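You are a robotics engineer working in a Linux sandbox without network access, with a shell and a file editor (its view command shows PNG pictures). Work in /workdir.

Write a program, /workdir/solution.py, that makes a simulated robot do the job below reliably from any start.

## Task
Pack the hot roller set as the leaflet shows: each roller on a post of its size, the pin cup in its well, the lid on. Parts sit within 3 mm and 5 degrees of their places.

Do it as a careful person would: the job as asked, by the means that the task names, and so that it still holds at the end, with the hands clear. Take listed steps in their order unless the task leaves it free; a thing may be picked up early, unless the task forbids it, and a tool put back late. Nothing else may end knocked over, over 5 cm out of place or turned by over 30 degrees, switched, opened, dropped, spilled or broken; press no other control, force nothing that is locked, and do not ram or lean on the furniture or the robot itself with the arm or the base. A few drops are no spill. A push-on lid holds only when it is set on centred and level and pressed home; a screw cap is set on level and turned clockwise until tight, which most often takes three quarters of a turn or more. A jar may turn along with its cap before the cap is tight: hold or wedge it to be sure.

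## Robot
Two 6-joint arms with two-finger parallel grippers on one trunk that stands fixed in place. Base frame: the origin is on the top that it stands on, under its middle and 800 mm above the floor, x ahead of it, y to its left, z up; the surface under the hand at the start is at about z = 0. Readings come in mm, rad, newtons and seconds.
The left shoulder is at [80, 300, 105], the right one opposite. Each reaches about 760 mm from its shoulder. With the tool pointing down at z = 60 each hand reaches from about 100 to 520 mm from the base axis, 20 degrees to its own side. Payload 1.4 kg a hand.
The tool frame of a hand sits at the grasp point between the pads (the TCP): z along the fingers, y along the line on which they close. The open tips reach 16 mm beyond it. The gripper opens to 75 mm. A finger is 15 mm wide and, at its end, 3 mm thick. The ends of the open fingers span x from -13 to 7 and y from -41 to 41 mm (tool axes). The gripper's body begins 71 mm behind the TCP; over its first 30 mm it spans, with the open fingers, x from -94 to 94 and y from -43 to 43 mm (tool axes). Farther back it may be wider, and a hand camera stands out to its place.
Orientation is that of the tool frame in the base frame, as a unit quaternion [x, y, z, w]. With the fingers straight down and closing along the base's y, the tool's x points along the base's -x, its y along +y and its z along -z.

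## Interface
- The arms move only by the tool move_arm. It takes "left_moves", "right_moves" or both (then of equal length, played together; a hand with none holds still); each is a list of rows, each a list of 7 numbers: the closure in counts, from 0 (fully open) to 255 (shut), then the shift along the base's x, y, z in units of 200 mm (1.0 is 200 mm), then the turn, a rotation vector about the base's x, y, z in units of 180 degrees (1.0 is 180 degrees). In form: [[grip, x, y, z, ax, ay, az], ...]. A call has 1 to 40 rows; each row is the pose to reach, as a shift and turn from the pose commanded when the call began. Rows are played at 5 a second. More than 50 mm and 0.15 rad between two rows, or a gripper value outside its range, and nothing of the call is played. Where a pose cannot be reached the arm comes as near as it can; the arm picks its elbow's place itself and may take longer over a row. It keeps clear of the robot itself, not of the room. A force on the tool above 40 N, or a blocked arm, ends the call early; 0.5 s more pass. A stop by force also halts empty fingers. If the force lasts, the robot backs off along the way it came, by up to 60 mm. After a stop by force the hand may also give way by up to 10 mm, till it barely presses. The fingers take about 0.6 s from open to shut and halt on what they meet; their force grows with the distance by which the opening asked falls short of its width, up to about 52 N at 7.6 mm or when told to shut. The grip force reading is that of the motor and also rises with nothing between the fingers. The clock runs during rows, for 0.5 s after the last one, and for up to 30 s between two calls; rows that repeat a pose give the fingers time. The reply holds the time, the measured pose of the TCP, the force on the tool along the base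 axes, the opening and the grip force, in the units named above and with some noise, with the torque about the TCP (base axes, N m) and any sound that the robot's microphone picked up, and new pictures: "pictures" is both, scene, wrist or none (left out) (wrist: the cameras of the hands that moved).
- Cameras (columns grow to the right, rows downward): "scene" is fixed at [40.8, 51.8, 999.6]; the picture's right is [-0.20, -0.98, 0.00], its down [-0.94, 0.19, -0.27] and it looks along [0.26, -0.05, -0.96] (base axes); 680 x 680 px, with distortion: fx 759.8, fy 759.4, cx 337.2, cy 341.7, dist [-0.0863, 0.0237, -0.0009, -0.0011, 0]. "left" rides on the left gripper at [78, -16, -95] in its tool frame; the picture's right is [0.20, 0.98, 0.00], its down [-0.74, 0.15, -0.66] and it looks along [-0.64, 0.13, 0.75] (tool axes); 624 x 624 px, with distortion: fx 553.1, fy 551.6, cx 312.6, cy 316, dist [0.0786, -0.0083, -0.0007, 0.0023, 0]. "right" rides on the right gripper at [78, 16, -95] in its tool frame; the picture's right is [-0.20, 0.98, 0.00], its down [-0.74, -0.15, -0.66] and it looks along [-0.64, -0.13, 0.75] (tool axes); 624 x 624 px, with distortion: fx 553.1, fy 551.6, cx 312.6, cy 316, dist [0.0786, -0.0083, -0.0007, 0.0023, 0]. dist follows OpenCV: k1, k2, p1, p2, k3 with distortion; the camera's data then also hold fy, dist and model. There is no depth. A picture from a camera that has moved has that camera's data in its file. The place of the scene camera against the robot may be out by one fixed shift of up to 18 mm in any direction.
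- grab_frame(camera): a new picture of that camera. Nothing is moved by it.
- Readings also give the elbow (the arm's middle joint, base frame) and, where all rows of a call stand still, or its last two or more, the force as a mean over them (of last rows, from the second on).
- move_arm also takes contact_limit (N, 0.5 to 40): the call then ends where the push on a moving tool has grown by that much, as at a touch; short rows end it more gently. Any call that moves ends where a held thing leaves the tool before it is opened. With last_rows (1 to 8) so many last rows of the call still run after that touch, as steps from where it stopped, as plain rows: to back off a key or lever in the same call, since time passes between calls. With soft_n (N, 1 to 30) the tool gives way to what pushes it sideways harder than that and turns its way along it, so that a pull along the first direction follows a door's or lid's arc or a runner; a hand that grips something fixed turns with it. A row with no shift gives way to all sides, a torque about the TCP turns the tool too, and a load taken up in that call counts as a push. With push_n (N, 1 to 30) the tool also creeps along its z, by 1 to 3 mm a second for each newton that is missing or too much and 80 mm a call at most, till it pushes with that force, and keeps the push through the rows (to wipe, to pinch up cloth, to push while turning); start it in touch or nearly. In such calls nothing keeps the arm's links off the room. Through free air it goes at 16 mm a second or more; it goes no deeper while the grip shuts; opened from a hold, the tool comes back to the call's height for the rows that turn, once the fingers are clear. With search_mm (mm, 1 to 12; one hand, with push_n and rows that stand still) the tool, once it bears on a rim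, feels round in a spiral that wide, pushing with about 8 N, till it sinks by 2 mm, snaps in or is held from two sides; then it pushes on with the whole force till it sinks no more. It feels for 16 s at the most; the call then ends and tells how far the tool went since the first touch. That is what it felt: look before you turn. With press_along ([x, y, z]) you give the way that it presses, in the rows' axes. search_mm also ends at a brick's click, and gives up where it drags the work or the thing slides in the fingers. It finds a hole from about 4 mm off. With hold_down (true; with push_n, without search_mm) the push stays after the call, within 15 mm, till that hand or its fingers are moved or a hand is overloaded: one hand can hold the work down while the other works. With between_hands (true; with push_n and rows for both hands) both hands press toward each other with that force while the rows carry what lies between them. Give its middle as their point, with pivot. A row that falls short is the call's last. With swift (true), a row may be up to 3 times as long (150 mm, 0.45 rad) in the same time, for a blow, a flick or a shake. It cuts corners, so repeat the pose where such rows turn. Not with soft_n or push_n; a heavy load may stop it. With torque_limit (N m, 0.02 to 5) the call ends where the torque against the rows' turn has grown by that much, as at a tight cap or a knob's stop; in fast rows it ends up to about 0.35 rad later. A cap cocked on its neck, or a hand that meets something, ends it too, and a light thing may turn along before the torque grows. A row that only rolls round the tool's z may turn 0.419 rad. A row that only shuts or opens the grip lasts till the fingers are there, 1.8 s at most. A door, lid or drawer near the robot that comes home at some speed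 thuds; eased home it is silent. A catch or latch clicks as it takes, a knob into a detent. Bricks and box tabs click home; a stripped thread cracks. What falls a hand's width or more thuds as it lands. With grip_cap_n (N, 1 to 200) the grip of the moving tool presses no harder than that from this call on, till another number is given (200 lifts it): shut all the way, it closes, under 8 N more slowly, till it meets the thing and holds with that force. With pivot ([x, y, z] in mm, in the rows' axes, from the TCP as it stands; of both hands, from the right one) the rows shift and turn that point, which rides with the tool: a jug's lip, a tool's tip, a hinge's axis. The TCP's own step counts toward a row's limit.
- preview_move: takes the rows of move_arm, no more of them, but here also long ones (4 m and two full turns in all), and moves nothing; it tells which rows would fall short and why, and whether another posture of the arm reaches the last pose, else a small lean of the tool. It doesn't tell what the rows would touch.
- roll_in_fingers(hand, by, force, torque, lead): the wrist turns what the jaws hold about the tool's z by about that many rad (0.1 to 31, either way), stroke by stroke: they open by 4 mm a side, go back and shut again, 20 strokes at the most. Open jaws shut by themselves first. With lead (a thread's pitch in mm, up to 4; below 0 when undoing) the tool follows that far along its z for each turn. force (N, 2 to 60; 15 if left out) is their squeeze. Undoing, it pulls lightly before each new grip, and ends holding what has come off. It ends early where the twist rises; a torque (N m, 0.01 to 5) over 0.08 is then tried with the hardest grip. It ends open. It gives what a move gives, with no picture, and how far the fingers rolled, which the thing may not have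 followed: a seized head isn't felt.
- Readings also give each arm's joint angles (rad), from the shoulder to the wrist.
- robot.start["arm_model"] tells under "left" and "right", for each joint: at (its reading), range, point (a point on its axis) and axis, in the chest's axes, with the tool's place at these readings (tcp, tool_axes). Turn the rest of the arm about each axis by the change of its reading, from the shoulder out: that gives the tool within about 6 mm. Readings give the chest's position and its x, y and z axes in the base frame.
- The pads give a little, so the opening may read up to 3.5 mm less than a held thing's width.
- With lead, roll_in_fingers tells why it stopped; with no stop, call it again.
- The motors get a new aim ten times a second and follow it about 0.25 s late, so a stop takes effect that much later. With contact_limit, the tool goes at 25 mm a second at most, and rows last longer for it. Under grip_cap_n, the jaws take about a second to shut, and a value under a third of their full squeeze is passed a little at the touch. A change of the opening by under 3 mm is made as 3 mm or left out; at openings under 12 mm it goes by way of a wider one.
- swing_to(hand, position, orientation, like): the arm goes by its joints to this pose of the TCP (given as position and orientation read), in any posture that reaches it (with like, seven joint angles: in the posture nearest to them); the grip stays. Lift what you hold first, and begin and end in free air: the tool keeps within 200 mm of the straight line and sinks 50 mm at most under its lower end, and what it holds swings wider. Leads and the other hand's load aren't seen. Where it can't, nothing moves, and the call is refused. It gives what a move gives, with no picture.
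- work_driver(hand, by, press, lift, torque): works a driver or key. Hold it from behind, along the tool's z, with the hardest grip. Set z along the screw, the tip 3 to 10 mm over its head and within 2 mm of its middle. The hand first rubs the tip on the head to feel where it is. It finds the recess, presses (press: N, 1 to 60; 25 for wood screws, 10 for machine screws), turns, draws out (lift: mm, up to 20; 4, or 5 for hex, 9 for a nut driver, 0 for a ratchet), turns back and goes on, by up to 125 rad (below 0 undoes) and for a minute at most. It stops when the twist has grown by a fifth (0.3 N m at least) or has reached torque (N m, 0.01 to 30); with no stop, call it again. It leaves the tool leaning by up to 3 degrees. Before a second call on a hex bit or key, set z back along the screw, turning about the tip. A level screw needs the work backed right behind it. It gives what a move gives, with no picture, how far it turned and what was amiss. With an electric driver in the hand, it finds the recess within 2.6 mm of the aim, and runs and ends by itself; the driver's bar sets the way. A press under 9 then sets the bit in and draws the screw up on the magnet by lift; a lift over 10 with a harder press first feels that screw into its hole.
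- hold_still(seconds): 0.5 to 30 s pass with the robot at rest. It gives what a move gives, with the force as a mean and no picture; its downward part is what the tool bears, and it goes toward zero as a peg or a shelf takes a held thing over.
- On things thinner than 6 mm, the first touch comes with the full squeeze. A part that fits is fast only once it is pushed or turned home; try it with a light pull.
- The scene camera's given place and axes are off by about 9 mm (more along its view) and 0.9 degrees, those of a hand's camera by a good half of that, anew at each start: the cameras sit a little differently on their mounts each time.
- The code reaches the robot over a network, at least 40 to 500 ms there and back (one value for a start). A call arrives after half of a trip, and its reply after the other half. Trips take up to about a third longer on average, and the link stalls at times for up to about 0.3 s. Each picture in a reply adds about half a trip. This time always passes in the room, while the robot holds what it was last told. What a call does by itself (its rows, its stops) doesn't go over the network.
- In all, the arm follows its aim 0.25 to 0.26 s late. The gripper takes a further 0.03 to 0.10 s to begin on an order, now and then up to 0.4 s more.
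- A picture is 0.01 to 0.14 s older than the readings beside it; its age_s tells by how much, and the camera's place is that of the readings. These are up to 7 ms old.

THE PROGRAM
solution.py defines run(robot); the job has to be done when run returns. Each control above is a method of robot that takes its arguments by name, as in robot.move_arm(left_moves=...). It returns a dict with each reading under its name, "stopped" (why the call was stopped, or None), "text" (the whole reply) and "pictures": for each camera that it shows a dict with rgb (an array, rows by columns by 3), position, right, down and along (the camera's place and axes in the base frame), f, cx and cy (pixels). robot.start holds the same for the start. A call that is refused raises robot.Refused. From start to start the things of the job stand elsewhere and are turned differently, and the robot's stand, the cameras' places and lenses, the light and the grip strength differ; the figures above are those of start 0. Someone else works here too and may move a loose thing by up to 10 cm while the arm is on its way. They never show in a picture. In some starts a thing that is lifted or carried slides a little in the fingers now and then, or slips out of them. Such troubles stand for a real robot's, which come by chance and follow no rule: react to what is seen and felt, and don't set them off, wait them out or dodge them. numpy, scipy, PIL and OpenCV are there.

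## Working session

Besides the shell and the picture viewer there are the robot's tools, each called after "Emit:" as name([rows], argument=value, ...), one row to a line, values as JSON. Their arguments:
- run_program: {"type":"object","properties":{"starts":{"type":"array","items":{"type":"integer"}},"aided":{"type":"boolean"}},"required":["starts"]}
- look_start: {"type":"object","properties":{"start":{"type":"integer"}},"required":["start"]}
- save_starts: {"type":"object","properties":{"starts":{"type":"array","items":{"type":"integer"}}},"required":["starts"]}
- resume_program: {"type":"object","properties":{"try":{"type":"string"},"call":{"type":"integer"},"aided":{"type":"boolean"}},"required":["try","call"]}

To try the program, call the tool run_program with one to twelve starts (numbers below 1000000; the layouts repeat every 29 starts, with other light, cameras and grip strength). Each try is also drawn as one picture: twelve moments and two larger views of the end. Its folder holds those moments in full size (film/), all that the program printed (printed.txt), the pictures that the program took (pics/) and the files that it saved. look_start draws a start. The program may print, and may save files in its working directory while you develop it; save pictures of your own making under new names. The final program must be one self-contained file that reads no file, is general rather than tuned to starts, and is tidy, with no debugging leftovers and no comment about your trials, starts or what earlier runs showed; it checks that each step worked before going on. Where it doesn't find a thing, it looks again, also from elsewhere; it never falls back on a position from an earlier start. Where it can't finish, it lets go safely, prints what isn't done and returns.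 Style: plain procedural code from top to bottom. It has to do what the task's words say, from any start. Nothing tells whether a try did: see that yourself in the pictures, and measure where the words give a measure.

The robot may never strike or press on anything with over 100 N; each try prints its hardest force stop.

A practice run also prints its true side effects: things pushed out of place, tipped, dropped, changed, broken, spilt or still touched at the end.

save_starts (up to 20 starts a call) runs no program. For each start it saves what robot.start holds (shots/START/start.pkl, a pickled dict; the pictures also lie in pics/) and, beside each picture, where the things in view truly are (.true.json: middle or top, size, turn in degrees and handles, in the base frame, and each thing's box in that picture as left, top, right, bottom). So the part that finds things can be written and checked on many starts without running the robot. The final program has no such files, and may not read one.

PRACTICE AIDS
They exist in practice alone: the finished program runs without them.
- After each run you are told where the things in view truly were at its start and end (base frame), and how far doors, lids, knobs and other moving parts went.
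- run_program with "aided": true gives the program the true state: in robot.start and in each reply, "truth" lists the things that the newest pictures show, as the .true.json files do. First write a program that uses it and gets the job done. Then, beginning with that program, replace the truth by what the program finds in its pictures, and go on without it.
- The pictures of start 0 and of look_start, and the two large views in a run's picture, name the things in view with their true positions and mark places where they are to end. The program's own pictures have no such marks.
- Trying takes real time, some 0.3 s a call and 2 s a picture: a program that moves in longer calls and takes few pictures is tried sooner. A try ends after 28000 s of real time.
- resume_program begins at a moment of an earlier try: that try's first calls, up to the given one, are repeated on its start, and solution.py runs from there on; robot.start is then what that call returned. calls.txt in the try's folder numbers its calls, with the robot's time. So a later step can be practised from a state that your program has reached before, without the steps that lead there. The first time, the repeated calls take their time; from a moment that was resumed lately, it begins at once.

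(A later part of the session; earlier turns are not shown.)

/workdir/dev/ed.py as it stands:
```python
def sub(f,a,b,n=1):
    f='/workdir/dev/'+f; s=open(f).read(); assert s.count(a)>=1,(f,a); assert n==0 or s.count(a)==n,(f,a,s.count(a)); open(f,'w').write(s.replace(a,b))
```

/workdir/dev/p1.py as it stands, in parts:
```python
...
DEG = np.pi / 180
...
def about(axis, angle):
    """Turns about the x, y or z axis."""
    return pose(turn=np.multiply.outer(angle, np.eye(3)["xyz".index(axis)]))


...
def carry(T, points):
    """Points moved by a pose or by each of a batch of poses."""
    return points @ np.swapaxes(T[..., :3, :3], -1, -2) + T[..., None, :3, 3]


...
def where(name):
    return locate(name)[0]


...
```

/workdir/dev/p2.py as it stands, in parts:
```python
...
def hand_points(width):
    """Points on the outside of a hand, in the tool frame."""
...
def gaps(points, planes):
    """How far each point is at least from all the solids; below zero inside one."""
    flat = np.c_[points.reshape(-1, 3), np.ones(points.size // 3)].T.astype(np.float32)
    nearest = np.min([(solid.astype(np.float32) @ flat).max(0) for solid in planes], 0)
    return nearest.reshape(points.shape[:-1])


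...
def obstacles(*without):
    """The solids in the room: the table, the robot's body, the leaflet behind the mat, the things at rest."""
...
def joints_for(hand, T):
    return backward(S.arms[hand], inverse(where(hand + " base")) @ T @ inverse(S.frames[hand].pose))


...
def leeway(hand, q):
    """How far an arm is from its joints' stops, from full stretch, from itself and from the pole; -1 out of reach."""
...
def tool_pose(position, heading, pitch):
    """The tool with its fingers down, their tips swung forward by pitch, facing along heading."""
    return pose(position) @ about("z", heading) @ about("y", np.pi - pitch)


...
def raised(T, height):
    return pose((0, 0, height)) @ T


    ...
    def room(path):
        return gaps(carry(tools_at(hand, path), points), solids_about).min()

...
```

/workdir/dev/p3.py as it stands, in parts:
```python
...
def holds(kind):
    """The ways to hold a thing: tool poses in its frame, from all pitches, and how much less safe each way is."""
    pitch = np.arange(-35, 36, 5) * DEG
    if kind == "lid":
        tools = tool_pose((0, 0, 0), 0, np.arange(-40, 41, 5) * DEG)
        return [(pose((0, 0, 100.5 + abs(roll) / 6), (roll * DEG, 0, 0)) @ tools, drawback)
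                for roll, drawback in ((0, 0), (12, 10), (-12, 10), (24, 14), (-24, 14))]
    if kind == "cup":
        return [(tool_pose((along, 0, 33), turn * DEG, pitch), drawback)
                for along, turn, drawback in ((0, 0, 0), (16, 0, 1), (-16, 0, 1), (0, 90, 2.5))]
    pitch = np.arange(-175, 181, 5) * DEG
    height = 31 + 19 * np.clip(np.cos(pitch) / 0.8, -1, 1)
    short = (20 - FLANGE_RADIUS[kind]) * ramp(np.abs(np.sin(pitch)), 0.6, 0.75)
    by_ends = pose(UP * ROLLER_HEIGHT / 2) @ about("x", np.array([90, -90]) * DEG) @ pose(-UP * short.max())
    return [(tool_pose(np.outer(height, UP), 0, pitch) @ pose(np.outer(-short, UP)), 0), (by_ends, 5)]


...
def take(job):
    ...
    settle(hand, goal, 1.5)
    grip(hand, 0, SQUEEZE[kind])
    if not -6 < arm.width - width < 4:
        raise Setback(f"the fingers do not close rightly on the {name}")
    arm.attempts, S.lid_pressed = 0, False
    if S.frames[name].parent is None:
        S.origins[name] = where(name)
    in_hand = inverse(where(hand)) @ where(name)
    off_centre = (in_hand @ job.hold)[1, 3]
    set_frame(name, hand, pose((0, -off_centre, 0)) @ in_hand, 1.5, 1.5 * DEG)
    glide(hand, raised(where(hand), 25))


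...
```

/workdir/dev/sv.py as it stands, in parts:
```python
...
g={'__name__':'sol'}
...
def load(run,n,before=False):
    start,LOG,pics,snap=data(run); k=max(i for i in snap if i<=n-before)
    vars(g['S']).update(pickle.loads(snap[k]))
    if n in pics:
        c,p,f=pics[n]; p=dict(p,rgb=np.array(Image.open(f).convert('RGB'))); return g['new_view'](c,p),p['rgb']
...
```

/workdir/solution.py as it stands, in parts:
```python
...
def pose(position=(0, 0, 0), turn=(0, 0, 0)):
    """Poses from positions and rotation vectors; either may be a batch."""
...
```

```bash
cd /workdir/dev; export OMP_NUM_THREADS=1 OPENBLAS_NUM_THREADS=1; grep -v "settle\|SEARCHED\|RECOVERED" ../runs/049_start127/trace.txt | sed -n '11,95p' | cut -c1-150; python3 sv.py $(grep "look scene" ../runs/049_start127/trace.txt | sed 's/^\[\([0-9]*\)\].*/049_start127:\1/')
```

```text
[9] DROP lid [  18.5 -173.2  129.2   -2.1   -3.1   33.1]
[10] grip (25.9,) F[-1.1 -0.1 -0.9] w25.9 t687.2
[12] SETBACK in grip the lid has left the fingers
[13] grip (8.0,) F[ 0.3 -0.5  1.1] w8.0 t693.0
[15] travel right [ 166.  -591.4  180. ] err [ 1.9  2.6 -1.2 -0.3  0.5 -0.3] F[-1.6  2.2 -2.1] w8.0 t702.9
[16] look scene ok ce mt l1 l2 l3 m1 m2 m3 s1 s2 s3 cp BAD 
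[16] find scene camera ld[327,-306,43]
[16] stock scene camera missing  True packed 10
[18] travel left [ 287.3 -196.5  272.6] err [ 1.6 -0.4 -0.   0.1 -0.3  0.3] F[ 0.   0.7 -0.7] w74.9 t722.9
[19] stock left camera missing  True packed 10
[19] plan lid [ 325.7 -304.1   47.7] right cost 53.6 gap 9 pitch 37 None
[19] plan lid [ 325.7 -304.1   47.7] right cost 53.6 gap 9 pitch 37 None
[21] travel left [166.  591.2 180. ] err [ 0.3 -1.9 -1.   0.2  0.1  0.2] F[-0.6 -0.4 -1.2] w74.9 t737.1
[22] travel right [ 356.4 -348.   175.1] err [-0.9 -0.4 -1.7  0.2  0.2  0. ] F[-3.6  1.7 -4.5] w50.0 t744.6
[23] look right ok l2 mt BAD 
[23] follow lid True ld:116/.64/.59/.9 case [  10.9 -155.8   42.4   29.8    9.7   32.8]
[25]   glide  [ 356.4 -346.3  135.6] err [ 2.4 -0.3  1.2 -0.2 -0.1 -0.1] F[ 0.7 -1.   1.3] w50.0 t749.1
[27] grip (0, 45) F[ 0.1  0.2 -0.3] w20.3 t753.1
[28]   glide  [ 356.8 -346.   161.8] err [-2.5  0.8 -4.7 -0.5  0.6  0.7] F[-0.2  0.1 -2.6] w17.8 t755.3
[28] == take lid None [None, 'lid']
[29] look right ok mt l2 ce BAD 
[29] follow lid False ld:109/.45/.41/1.0 right [ 58.1  20.8  83.2 -34.7 -11.7  -0.6]
[30] travel right [ 318.5 -412.8  133.4] err [-9.4  3.7 -5.3 -0.9  2.1  0.7] F[ 0.1 -0.8 -1.9] w17.8 t763.6
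[31] look right ok mt BAD 
[31] follow lid False ld:96/.38/.34/.9 right [ 58.1  20.8  83.2 -34.7 -11.7  -0.6]
[32]   glide  [ 318.5 -412.8  114.4] err [-4.6  3.8  5.2 -0.9  0.8  0.4] F[-0.6 -1.1  7.2] w17.8 t767.3
[33]   glide PRESS [ 318.5 -412.8  106.9] err [-4.1  0.6  9.5 -0.  -0.1  0.6] F[-5.4 -0.1 11.7] w18.5 t769.7
[34] grip (24.9,) F[ 1.3 -1.6  0.1] w24.5 t771.3
[35] == set_down lid None [None, None]
[36] travel right [ 275.7 -153.4  248.9] err [ 5.  -1.5 -1.4 -0.9 -0.4 -0.5] F[ 0.5 -0.5  0.1] w24.5 t780.6
[37] grip (75.0,) F[0.8 0.1 1. ] w74.9 t782.2
[38] stock right camera missing  True packed 10
[38] plan lid [ 316.8 -416.6    4.8] right cost 6.2 gap 9 pitch 35 None
[39] travel right [ 316.7 -416.3  145.3] err [ 0.9 -1.6 -0.2  0.3 -0.   0.1] F[-0.9  0.5 -1.7] w36.4 t789.9
[40] look right ok  BAD 
[40] follow lid True ld:108/.82/.77/.6 None [ 317.4 -416.2    5.    -0.1    0.     2.1]
[42]   glide  [ 317.4 -416.1  105.5] err [ 1.7 -1.6  1.1  0.2 -0.4 -0.1] F[-1.3 -0.9 -0.6] w36.4 t794.2
[51] grip (0, 45) F[-0.6 -2.4  1.3] w17.8 t809.7
[52]   glide  [ 319.4 -417.   131.7] err [-3.3  2.3 -5.2 -0.5  1.1  0.3] F[-1.7 -0.5 -4.1] w17.8 t812.0
[52] == take lid None [None, 'lid']
[53] DROP lid [  28.3 -107.4  117.3   -0.7    2.7   57.6]
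[54] grip (25.9,) F[-0.3 -0.5  0.3] w25.5 t818.7
[56] SETBACK in grip the lid has left the fingers
[57] grip (8.0,) F[ 0.5 -0.8  1.8] w8.0 t824.2
[59] travel right [ 166.  -591.4  180. ] err [ 2.1  0.9 -1.1 -0.4  0.3 -0.3] F[-0.3 -0.1  0.5] w8.0 t834.4
[60] look scene ok ce mt l1 l2 l3 m1 m2 m3 s1 s2 s3 cp BAD 
[60] find scene camera ld[350,-217,61]
[60] stock scene camera missing  True packed 10
[62] travel left [ 310.4 -126.6  303.1] err [ 0.5  1.3 -0.2 -0.  -0.3  0.2] F[-4.9  5.3 -5.7] w74.9 t853.5
[63] stock left camera missing  True packed 10
[63] plan lid [ 348.6 -216.7   64.5] right cost 37.9 gap 9 pitch 23 None
[63] plan lid [ 348.6 -216.7   64.5] right cost 37.9 gap 9 pitch 23 None
[65] travel left [166.  591.2 180. ] err [ 1.9  0.6  1.2  0.6 -0.5 -0. ] F[0.7 1.2 1. ] w74.9 t867.4
[67] travel right [ 367.2 -257.6  196.7] err [-0.2  0.9 -3.5 -0.4  0.4  0.2] F[-0.1  0.5 -0.6] w39.9 t878.2
[68] look right ok l1 l2 l3 m2 m3 BAD 
[68] follow lid True ld:101/.83/.77/.7 case [ 31.4 -73.   59.5  27.1  -2.4  57.1]
[70]   glide  [ 367.5 -257.6  156.6] err [-0.9  0.4  0.7  0.1 -0.2  0.1] F[-1.   0.  -1.5] w39.9 t882.7
[71] grip (0, 45) F[-1.8 -0.4  0. ] w20.3 t885.1
[72]   glide  [ 366.  -257.   182.3] err [-9.   0.8 -6.2 -2.1  1.4  1.8] F[-3.1  1.5 -4.9] w17.8 t887.4
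[72] == take lid None [None, 'lid']
[73] look right ok l1 l2 l3 m2 m3 BAD 
[73] follow lid True ld:72/.71/.62/.7 right [ 27.4  -0.1 101.1 -15.5  -0.1   0.2]
[75] travel right [ 316.8 -415.9  134.8] err [ 1.5 -0.2 -0.6  0.1  0.  -0. ] F[ 1.3 -1.1 -0.8] w17.8 t899.8
[76] look right ok mt BAD 
[76] follow lid True ld:70/.83/.79/.7 right [ 27.    0.5 101.2 -15.3  -0.4   0.4]
[77]   glide  [ 316.8 -415.9  115.7] err [ 0.4  0.3 -0.4 -0.1  0.1  0.1] F[ 1.3 -0.3 -1.2] w17.8 t903.6
[78]   glide PRESS [ 316.8 -415.9  108.2] err [ 0.6  0.1  1.6  0.1 -0.2 -0.1] F[3.5 0.7 0.8] w17.8 t905.6
[79] grip (24.9,) F[ 1.8  0.8 -0.4] w24.8 t907.2
[80] == set_down lid None [None, None]
[81] travel right [ 264.2 -167.8  254.3] err [ 1.  -0.9  3.5 -1.5 -0.1 -0.9] F[-0.1 -0.2  0.4] w24.8 t916.2
[82] grip (75.0,) F[ 0.  -0.6  0. ] w74.9 t917.8
[83] stock right camera missing  True packed 10
[83] plan lid [ 318.7 -415.8    5.1] right cost 13.3 gap 9 pitch 20 None
[84] travel right [ 318.8 -415.7  145.6] err [ 0.9  0.6 -0.1 -0.2 -0.2  0.2] F[ 0.1  0.9 -0.3] w35.7 t927.0
[85] look right ok  BAD 
[85] follow lid True ld:110/.83/.81/.8 None [ 317.6 -415.8    5.     0.    -0.     2.1]
[88]   glide  [ 317.5 -415.9  105.5] err [ 1.8  0.1  2.5  0.2 -0.3 -0.3] F[0.3 0.7 0.1] w35.7 t933.4
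[90] grip (0, 45) F[ 0.7 -0.1  0.4] w17.8 t937.5
[91]   glide  [ 317.9 -416.2  130.6] err [-2.3  1.2 -3.5 -0.4  0.7  0.1] F[-3.1  2.3 -5. ] w17.8 t939.6
[91] == take lid None [None, 'lid']
[92] DROP lid [ 10.3 -47.7 141.7  -3.7  -9.7  75.7]
[93] grip (25.9,) F[0.6 0.4 0.7] w25.9 t947.3
[95] SETBACK in grip the lid has left the fingers
[96] grip (8.0,) F[ 0.6 -0.3  0.4] w8.0 t953.0
[99] travel right [ 166.  -591.4  180. ] err [ 0.5 -0.2 -0.7 -0.1  0.3 -0.3] F[ 1.5 -0.6  1. ] w8.0 t966.8
```

View /tmp/a.png

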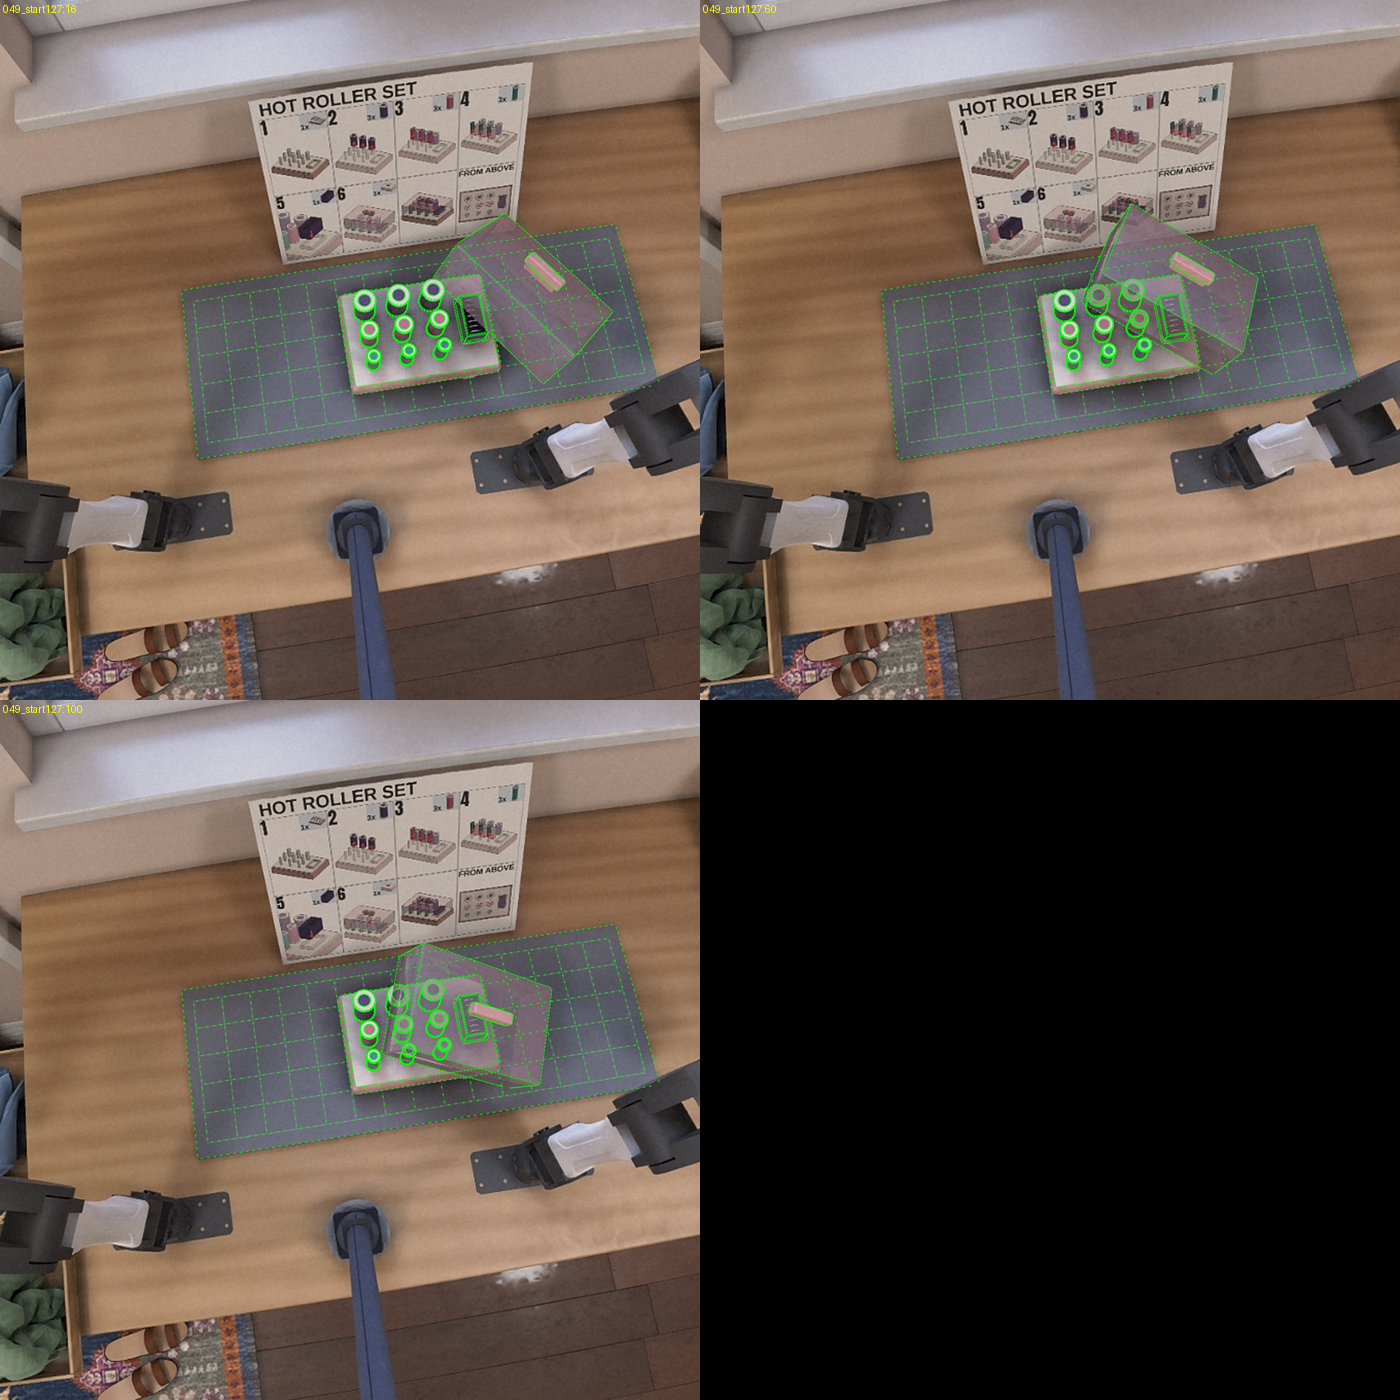

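```bash
cd /workdir/dev; export OMP_NUM_THREADS=1 OPENBLAS_NUM_THREADS=1; python3 - <<'E'
from ed import sub
sub('p3.py','''    off_centre = (in_hand @ job.hold)[1, 3]
''','''    if kind == "lid":
        # The pads turn the handle square to themselves.
        in_hand = pose(turn=np.cross(in_hand[:3, 1], (0, np.sign(in_hand[1, 1]), 0))) @ in_hand
    off_centre = (in_hand @ job.hold)[1, 3]
''')
E
python3 lidh.py 127:160,100,40 132:190,130,70,0; python3 -m py_compile ../solution.py
```

```text
127 resume at call 240
132 resume at call 239
```

Emit:
resume_program(try="044_start132", call=239)

```text
start 132: the program ran to its end; ended at 769 s after 106 calls; force stops 0; side effects: none; picture: runs/050_start132/film.png
truly, at the start (base frame, mm): roller case middle [303.0, -50.0, 52.0], turned -90.0 degrees; large hair roller middle [223.0, 140.0, 36.0], turned -90.0 degrees; large hair roller middle [303.0, 280.0, 36.0], turned -90.0 degrees; large hair roller middle [383.0, 210.0, 36.0], turned -90.0 degrees; medium hair roller middle [72.0, 50.0, 31.0], turned 132.0 degrees; medium hair roller middle [303.0, 140.0, 36.0], turned -90.0 degrees; medium hair roller middle [383.0, 280.0, 36.0], turned -90.0 degrees; small hair roller middle [223.0, 280.0, 36.0], turned -90.0 degrees; small hair roller middle [383.0, 140.0, 36.0], turned -90.0 degrees; small hair roller middle [303.0, 210.0, 36.0], turned -90.0 degrees; pin cup middle [181.0, 20.0, 25.0], turned -180.0 degrees; clear roller lid middle [303.0, -315.0, 58.0], turned -180.0 degrees; grey work mat middle [303.0, -50.0, 3.0], turned -90.0 degrees; roller leaflet middle [567.0, -50.0, 133.0], turned -90.0 degrees
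truly, at the end (base frame, mm): roller case middle [303.0, -50.0, 52.0], turned -90.0 degrees; large hair roller middle [347.0, 35.0, 80.0], turned -81.0 degrees; large hair roller middle [347.0, -19.0, 80.0], turned -142.0 degrees; large hair roller middle [347.0, -75.0, 80.0], turned -140.0 degrees; medium hair roller middle [299.0, -75.0, 80.0], turned -156.0 degrees; medium hair roller middle [299.0, -20.0, 80.0], turned -72.0 degrees; medium hair roller middle [299.0, 35.0, 80.0], turned -110.0 degrees; small hair roller middle [257.0, 35.0, 80.0], turned 140.0 degrees; small hair roller middle [257.0, -75.0, 80.0], turned -150.0 degrees; small hair roller middle [257.0, -20.0, 80.0], turned -160.0 degrees; pin cup middle [303.0, -134.0, 69.0], turned 90.0 degrees; clear roller lid middle [381.0, -207.0, 103.0], turned -117.0 degrees; polish lid middle [230.0, -690.0, 15.0], turned -90.0 degrees; polish tin middle [230.0, -690.0, 8.0], turned -90.0 degrees; polish dauber middle [220.0, -780.0, 37.0], turned -90.0 degrees; shoe brush middle [325.0, -750.0, 20.0], turned -85.0 degrees
DROP lid [  17. -197.  126.]
Setback: the lid has left the fingers
DROP lid [  19. -132.  126.]
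Setback: the lid has left the fingers
Setback: neither hand can get at what is due: lid
Setback: neither hand can get at what is due: lid
Setback: neither hand can get at what is due: lid
Setback: neither hand can get at what is due: lid
Setback: neither hand can get at what is due: lid
Setback: neither hand can get at what is due: lid
Setback: neither hand can get at what is due: lid
Setback: neither hand can get at what is due: lid
Not done: lid
calls 106 pics 26 packed 10 setbacks 10
```

```bash
cd /workdir/dev; export OMP_NUM_THREADS=1 OPENBLAS_NUM_THREADS=1; grep -v "settle\|SEARCHED\|RECOVERED" ../runs/050_start132/trace.txt | sed -n '11,62p' | cut -c1-150 | grep "DROP\|find\|plan\|follow\|SETB"; python3 sv.py $(grep "look scene" ../runs/050_start132/trace.txt | sed 's/^\[\([0-9]*\)\].*/050_start132:\1/'); cat > k3.py <<'E'
from sv import *
G=g['SimpleNamespace'](**g); S=G.S; DEG=G.DEG; pose=G.pose
np.set_printoptions(precision=2,suppress=True,linewidth=200)
load(sys.argv[1],int(sys.argv[2])); T=G.where('lid'); print(T, np.degrees(np.arccos(T[2,2])))
np.set_printoptions(precision=0)
pitch=np.arange(-40,41,10)*DEG
for h in G.HANDS:
  for roll in (0,12,-12,24,-24,36,-36):
    H=T@pose((0,0,100.5+abs(roll)/6),(roll*DEG,0,0))@G.about('z',np.array([0,np.pi]))[:,None]@G.tool_pose((0,0,0),0,pitch)
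    q=G.joints_for(h,H); l=G.leeway(h,q); l2=G.leeway(h,G.joints_for(h,G.raised(H,40))); room=G.gaps(G.carry(H,G.hand_points(50)),G.obstacles('lid')).min(-1)
    k=np.unravel_index(np.minimum(l,l2).argmax(),l.shape)
    print(h,roll,'best',k,'leeway %.2f %.2f room %.0f'%(l[k],l2[k],room[k]),np.degrees(q[k]))
E
python3 k3.py 050_start132 80
```

```text
[10] DROP lid [  16.6 -197.2  126.4   -0.8    1.7   28.2]
[13] SETBACK in grip the lid has left the fingers
[17] find scene camera ld[326,-209,46]
[21] plan lid [ 325.8 -209.2   47.4] right cost 46.2 gap 9 pitch 23 None
[21] plan lid [ 325.8 -209.2   47.4] right cost 46.2 gap 9 pitch 23 None
[25] follow lid True ld:116/.58/.54/.5 case [  28.1 -156.6   42.3   -8.9   41.8 -151.9]
[30] follow lid True None right [ 34.1   1.1  97.2 -19.6  -0.8  -0.4]
[32] follow lid True ld:100/.27/.23/.8 right [ 34.    0.9  97.4 -19.6  -0.8  -0.4]
[39] plan lid [ 293.9 -316.8    5.2] right cost 5.0 gap 9 pitch 35 None
[41] follow lid True ld:117/.84/.81/.4 None [ 294.4 -316.     5.     0.1    0.   179.9]
[46] DROP lid [  18.9 -132.2  125.6   -5.5   -2.1 -128. ]
[49] SETBACK in grip the lid has left the fingers
[53] find scene camera ld[333,-179,82]LYING
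[56] plan lid None
[[  -0.45    0.45    0.77  336.92]
 [  -0.89   -0.23   -0.38 -187.83]
 [   0.     -0.86    0.51   76.55]
 [   0.      0.      0.      1.  ]] 59.410991459501304
left 0 best (np.int64(0), np.int64(0)) leeway -1.00 -1.00 room -26 [nan nan nan nan nan nan]
left 12 best (np.int64(0), np.int64(0)) leeway -1.00 -1.00 room -9 [nan nan nan nan nan nan]
left -12 best (np.int64(0), np.int64(0)) leeway -1.00 -1.00 room -37 [nan nan nan nan nan nan]
left 24 best (np.int64(0), np.int64(0)) leeway -1.00 -1.00 room 10 [nan nan nan nan nan nan]
left -24 best (np.int64(0), np.int64(0)) leeway -1.00 -1.00 room -38 [nan nan nan nan nan nan]
left 36 best (np.int64(0), np.int64(0)) leeway -1.00 -1.00 room 32 [nan nan nan nan nan nan]
left -36 best (np.int64(0), np.int64(0)) leeway -1.00 -1.00 room -42 [nan nan nan nan nan nan]
right 0 best (np.int64(0), np.int64(0)) leeway -0.37 -0.51 room -26 [-14.  41.  81. 109.  39. 101.]
right 12 best (np.int64(0), np.int64(0)) leeway -0.17 -0.31 room -9 [-14.  34.  86.  98.  41. 104.]
right -12 best (np.int64(0), np.int64(0)) leeway -0.59 -0.71 room -37 [-15.  49.  77. 122.  38.  97.]
right 24 best (np.int64(0), np.int64(0)) leeway 0.04 -0.10 room 10 [-14.  27.  92.  86.  43. 107.]
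right -24 best (np.int64(0), np.int64(0)) leeway -0.78 -0.89 room -38 [-15.  55.  74. 133.  38.  93.]
right 36 best (np.int64(0), np.int64(0)) leeway 0.11 0.11 room 32 [-13.  19.  99.  73.  46. 109.]
right -36 best (np.int64(0), np.int64(3)) leeway -1.00 -1.00 room -71 [nan nan nan nan nan nan]
```

View /tmp/a.png

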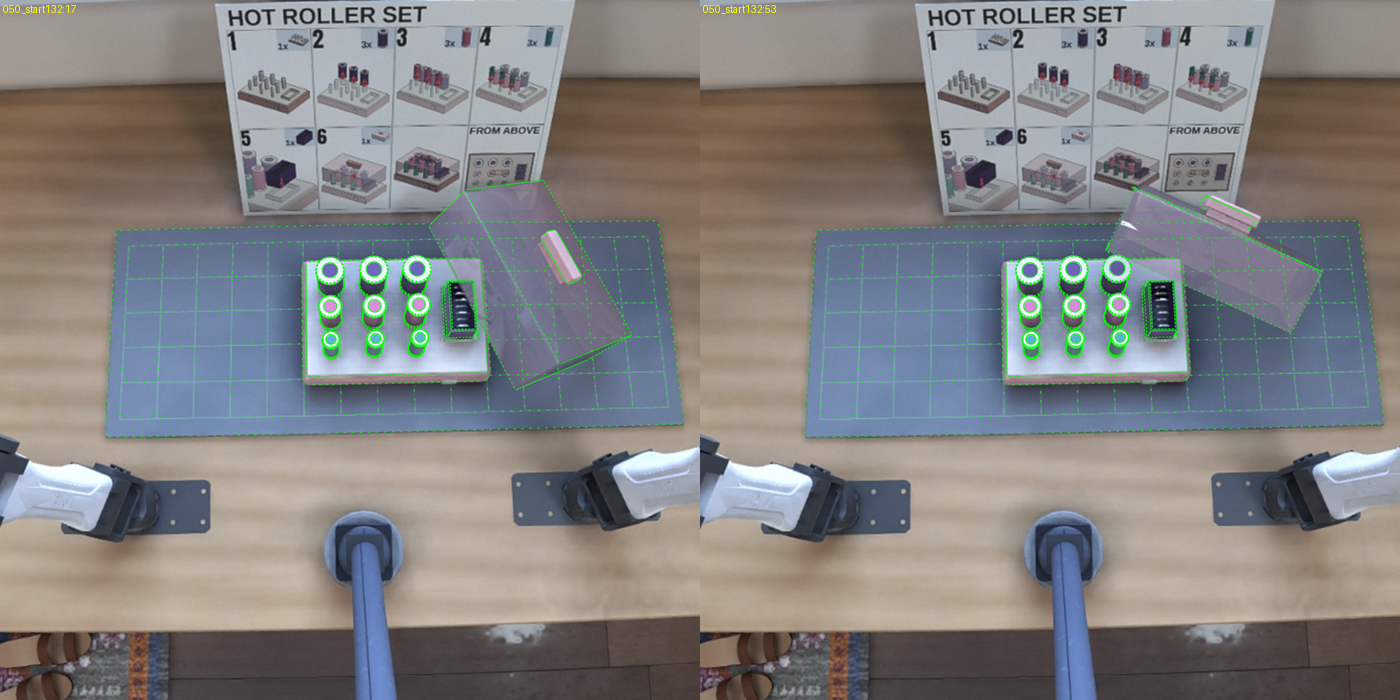

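```bash
cd /workdir/dev; ls; wc -l p1.py p2.py p3.py final_c12.py; cat mk.sh; cat lidh.py
```

```text
T.sh
askew.py
base.py
body.pkl
c1.py
c2.py
cols.pkl
daz.py
drop.py
e.py
e1.py
e2.py
e3.py
ed.py
ends.py
expo.py
f1.py
final_c12.py
g.pkl
g1.py
g10.py
g11.py
g12.py
g13.py
g14.py
g2.py
g3.py
g4.py
g5.py
g6.py
g7.py
g8.py
g9.py
good_020.py
good_035.py
held.pkl
hook.py
k0.py
k1.py
k2.py
k3.py
kin.py
l1.py
l2.py
l3.py
l4.py
l5.py
l6.py
l7.py
l8.py
lidfind.pkl
lidh.py
lidposes.pkl
lidstats.pkl
lidviews.pkl
m1.py
m10.py
m2.py
m3.py
m4.py
m5.py
m6.py
m7.py
m8.py
m9.py
mk.sh
mock.log
mock.py
mont.py
old
old1_p1.py
old1_p2.py
old1_p3.py
p1.py
p2.py
p3.py
plot.py
poleD.pkl
pr.py
res.py
rp.py
scenes.pkl
self.pkl
sh.py
sv.py
t1.py
t2.py
t3.py
t4.py
t5.py
t6.py
t7.py
t_best.py
t_cup.py
t_daz.py
t_daz2.py
t_lid.py
trk.py
tu.py
u1.py
u2.py
u3.py
u4.py
u5.py
u6.py
u7.py
u8.py
views.pkl
vz.py
w1.py
w10.py
w11.py
w2.log
w2.py
w3.py
w4.py
w5.py
w6.py
w7.py
w8.py
w9.py
x1.py
x2.py
x3.py
x4.py
x5.py
y1.py
y2.py
z1.py
z2.py
z3.py
z4.py
z5.py
z6.py
z7.py
z8.py
   678 p1.py
   736 p2.py
   403 p3.py
  1744 final_c12.py
  3561 total
#!/bin/bash
cd /workdir/dev; cat p1.py p2.py p3.py $1 hook.py > ../solution.py; python3 -c "import ast;ast.parse(open('../solution.py').read())"
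"""lidh.py name run:call:f1,f2,... -> builds solution.py that resumes from a snapshot and lets the lid fall"""
import sys,pickle,gzip,zlib,base64,numpy as np,re
out={}
for a in sys.argv[1:]:
    run,fs=a.split(':'); d=f'/workdir/runs/044_start{run}'
    n=int(re.search(r'\[(\d+)\] plan lid',open(d+'/trace.txt').read()).group(1))-1
    s,L=pickle.load(open(d+'/log.pkl','rb')); snap=pickle.loads(gzip.open(d+'/snap.pkl').read())
    out[run]=(snap[n],[float(f) for f in fs.split(',')]); print(run,'resume at call',n)
src=''.join(open(f'/workdir/dev/p{k}.py').read() for k in (1,2,3))+f'''
import pickle as _pk, zlib as _z, base64 as _b
_SN = _pk.loads(_z.decompress(_b.b64decode({base64.b64encode(zlib.compress(pickle.dumps(out)))!r})))
_FALL = []
def begin(robot):
    q = np.r_[np.array(robot.start["left_joint angles"])[JOINTS], np.array(robot.start["right_joint angles"])[JOINTS]]
    st = [(_pk.loads(s), f) for s, f in _SN.values()]
    s, f = min(st, key=lambda x: np.abs(np.r_[x[0]['arms']['left'].q, x[0]['arms']['right'].q] - q).max())
    vars(S).update(s); S.robot = robot; S.lid_pressed = False; _FALL.extend(f); take_readings(robot.start)
_travel = travel
def travel(hand, goal):
    name = held_by(hand)
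    if name != 'lid' or not _FALL or np.linalg.norm((inverse(where('case')) @ goal)[:2, 3]) > 100: return _travel(hand, goal)
    f = _FALL.pop(0)
    path, rest = [joints_now(hand)], route(hand, goal)
    for q in rest: path += between(hand, path[-1], q, 33)
    d = np.linalg.norm((tools_at(hand, path)[:, :2, 3] - goal[:2, 3]), axis=1)
    k = int(np.argmin(np.abs(d - f)))
    for first in range(1, k + 1, 30): play(hand, path[first:min(first + 30, k + 1)])
    _t('DROP', name, _tw(inverse(where('case')) @ where(name))); print('DROP', name, (inverse(where('case')) @ where(name))[:3, 3].round())
    grip(hand, grip_width(name) + 8); S.robot.hold_still(seconds=0.6); grip(hand, 0, 20)
    raise Setback('dropped')
'''+open('/workdir/dev/hook.py').read().replace("if len(troubles)","if len(troubles)")
src=src.replace("len(troubles) > 40 or troubles.count(troubles[-1]) > 8","len(troubles) > 9 or sum('to be found' in t for t, _ in troubles) > 0").replace("for _ in range(120):","for _ in range(40):")
open('/workdir/solution.py','w').write(src)
```

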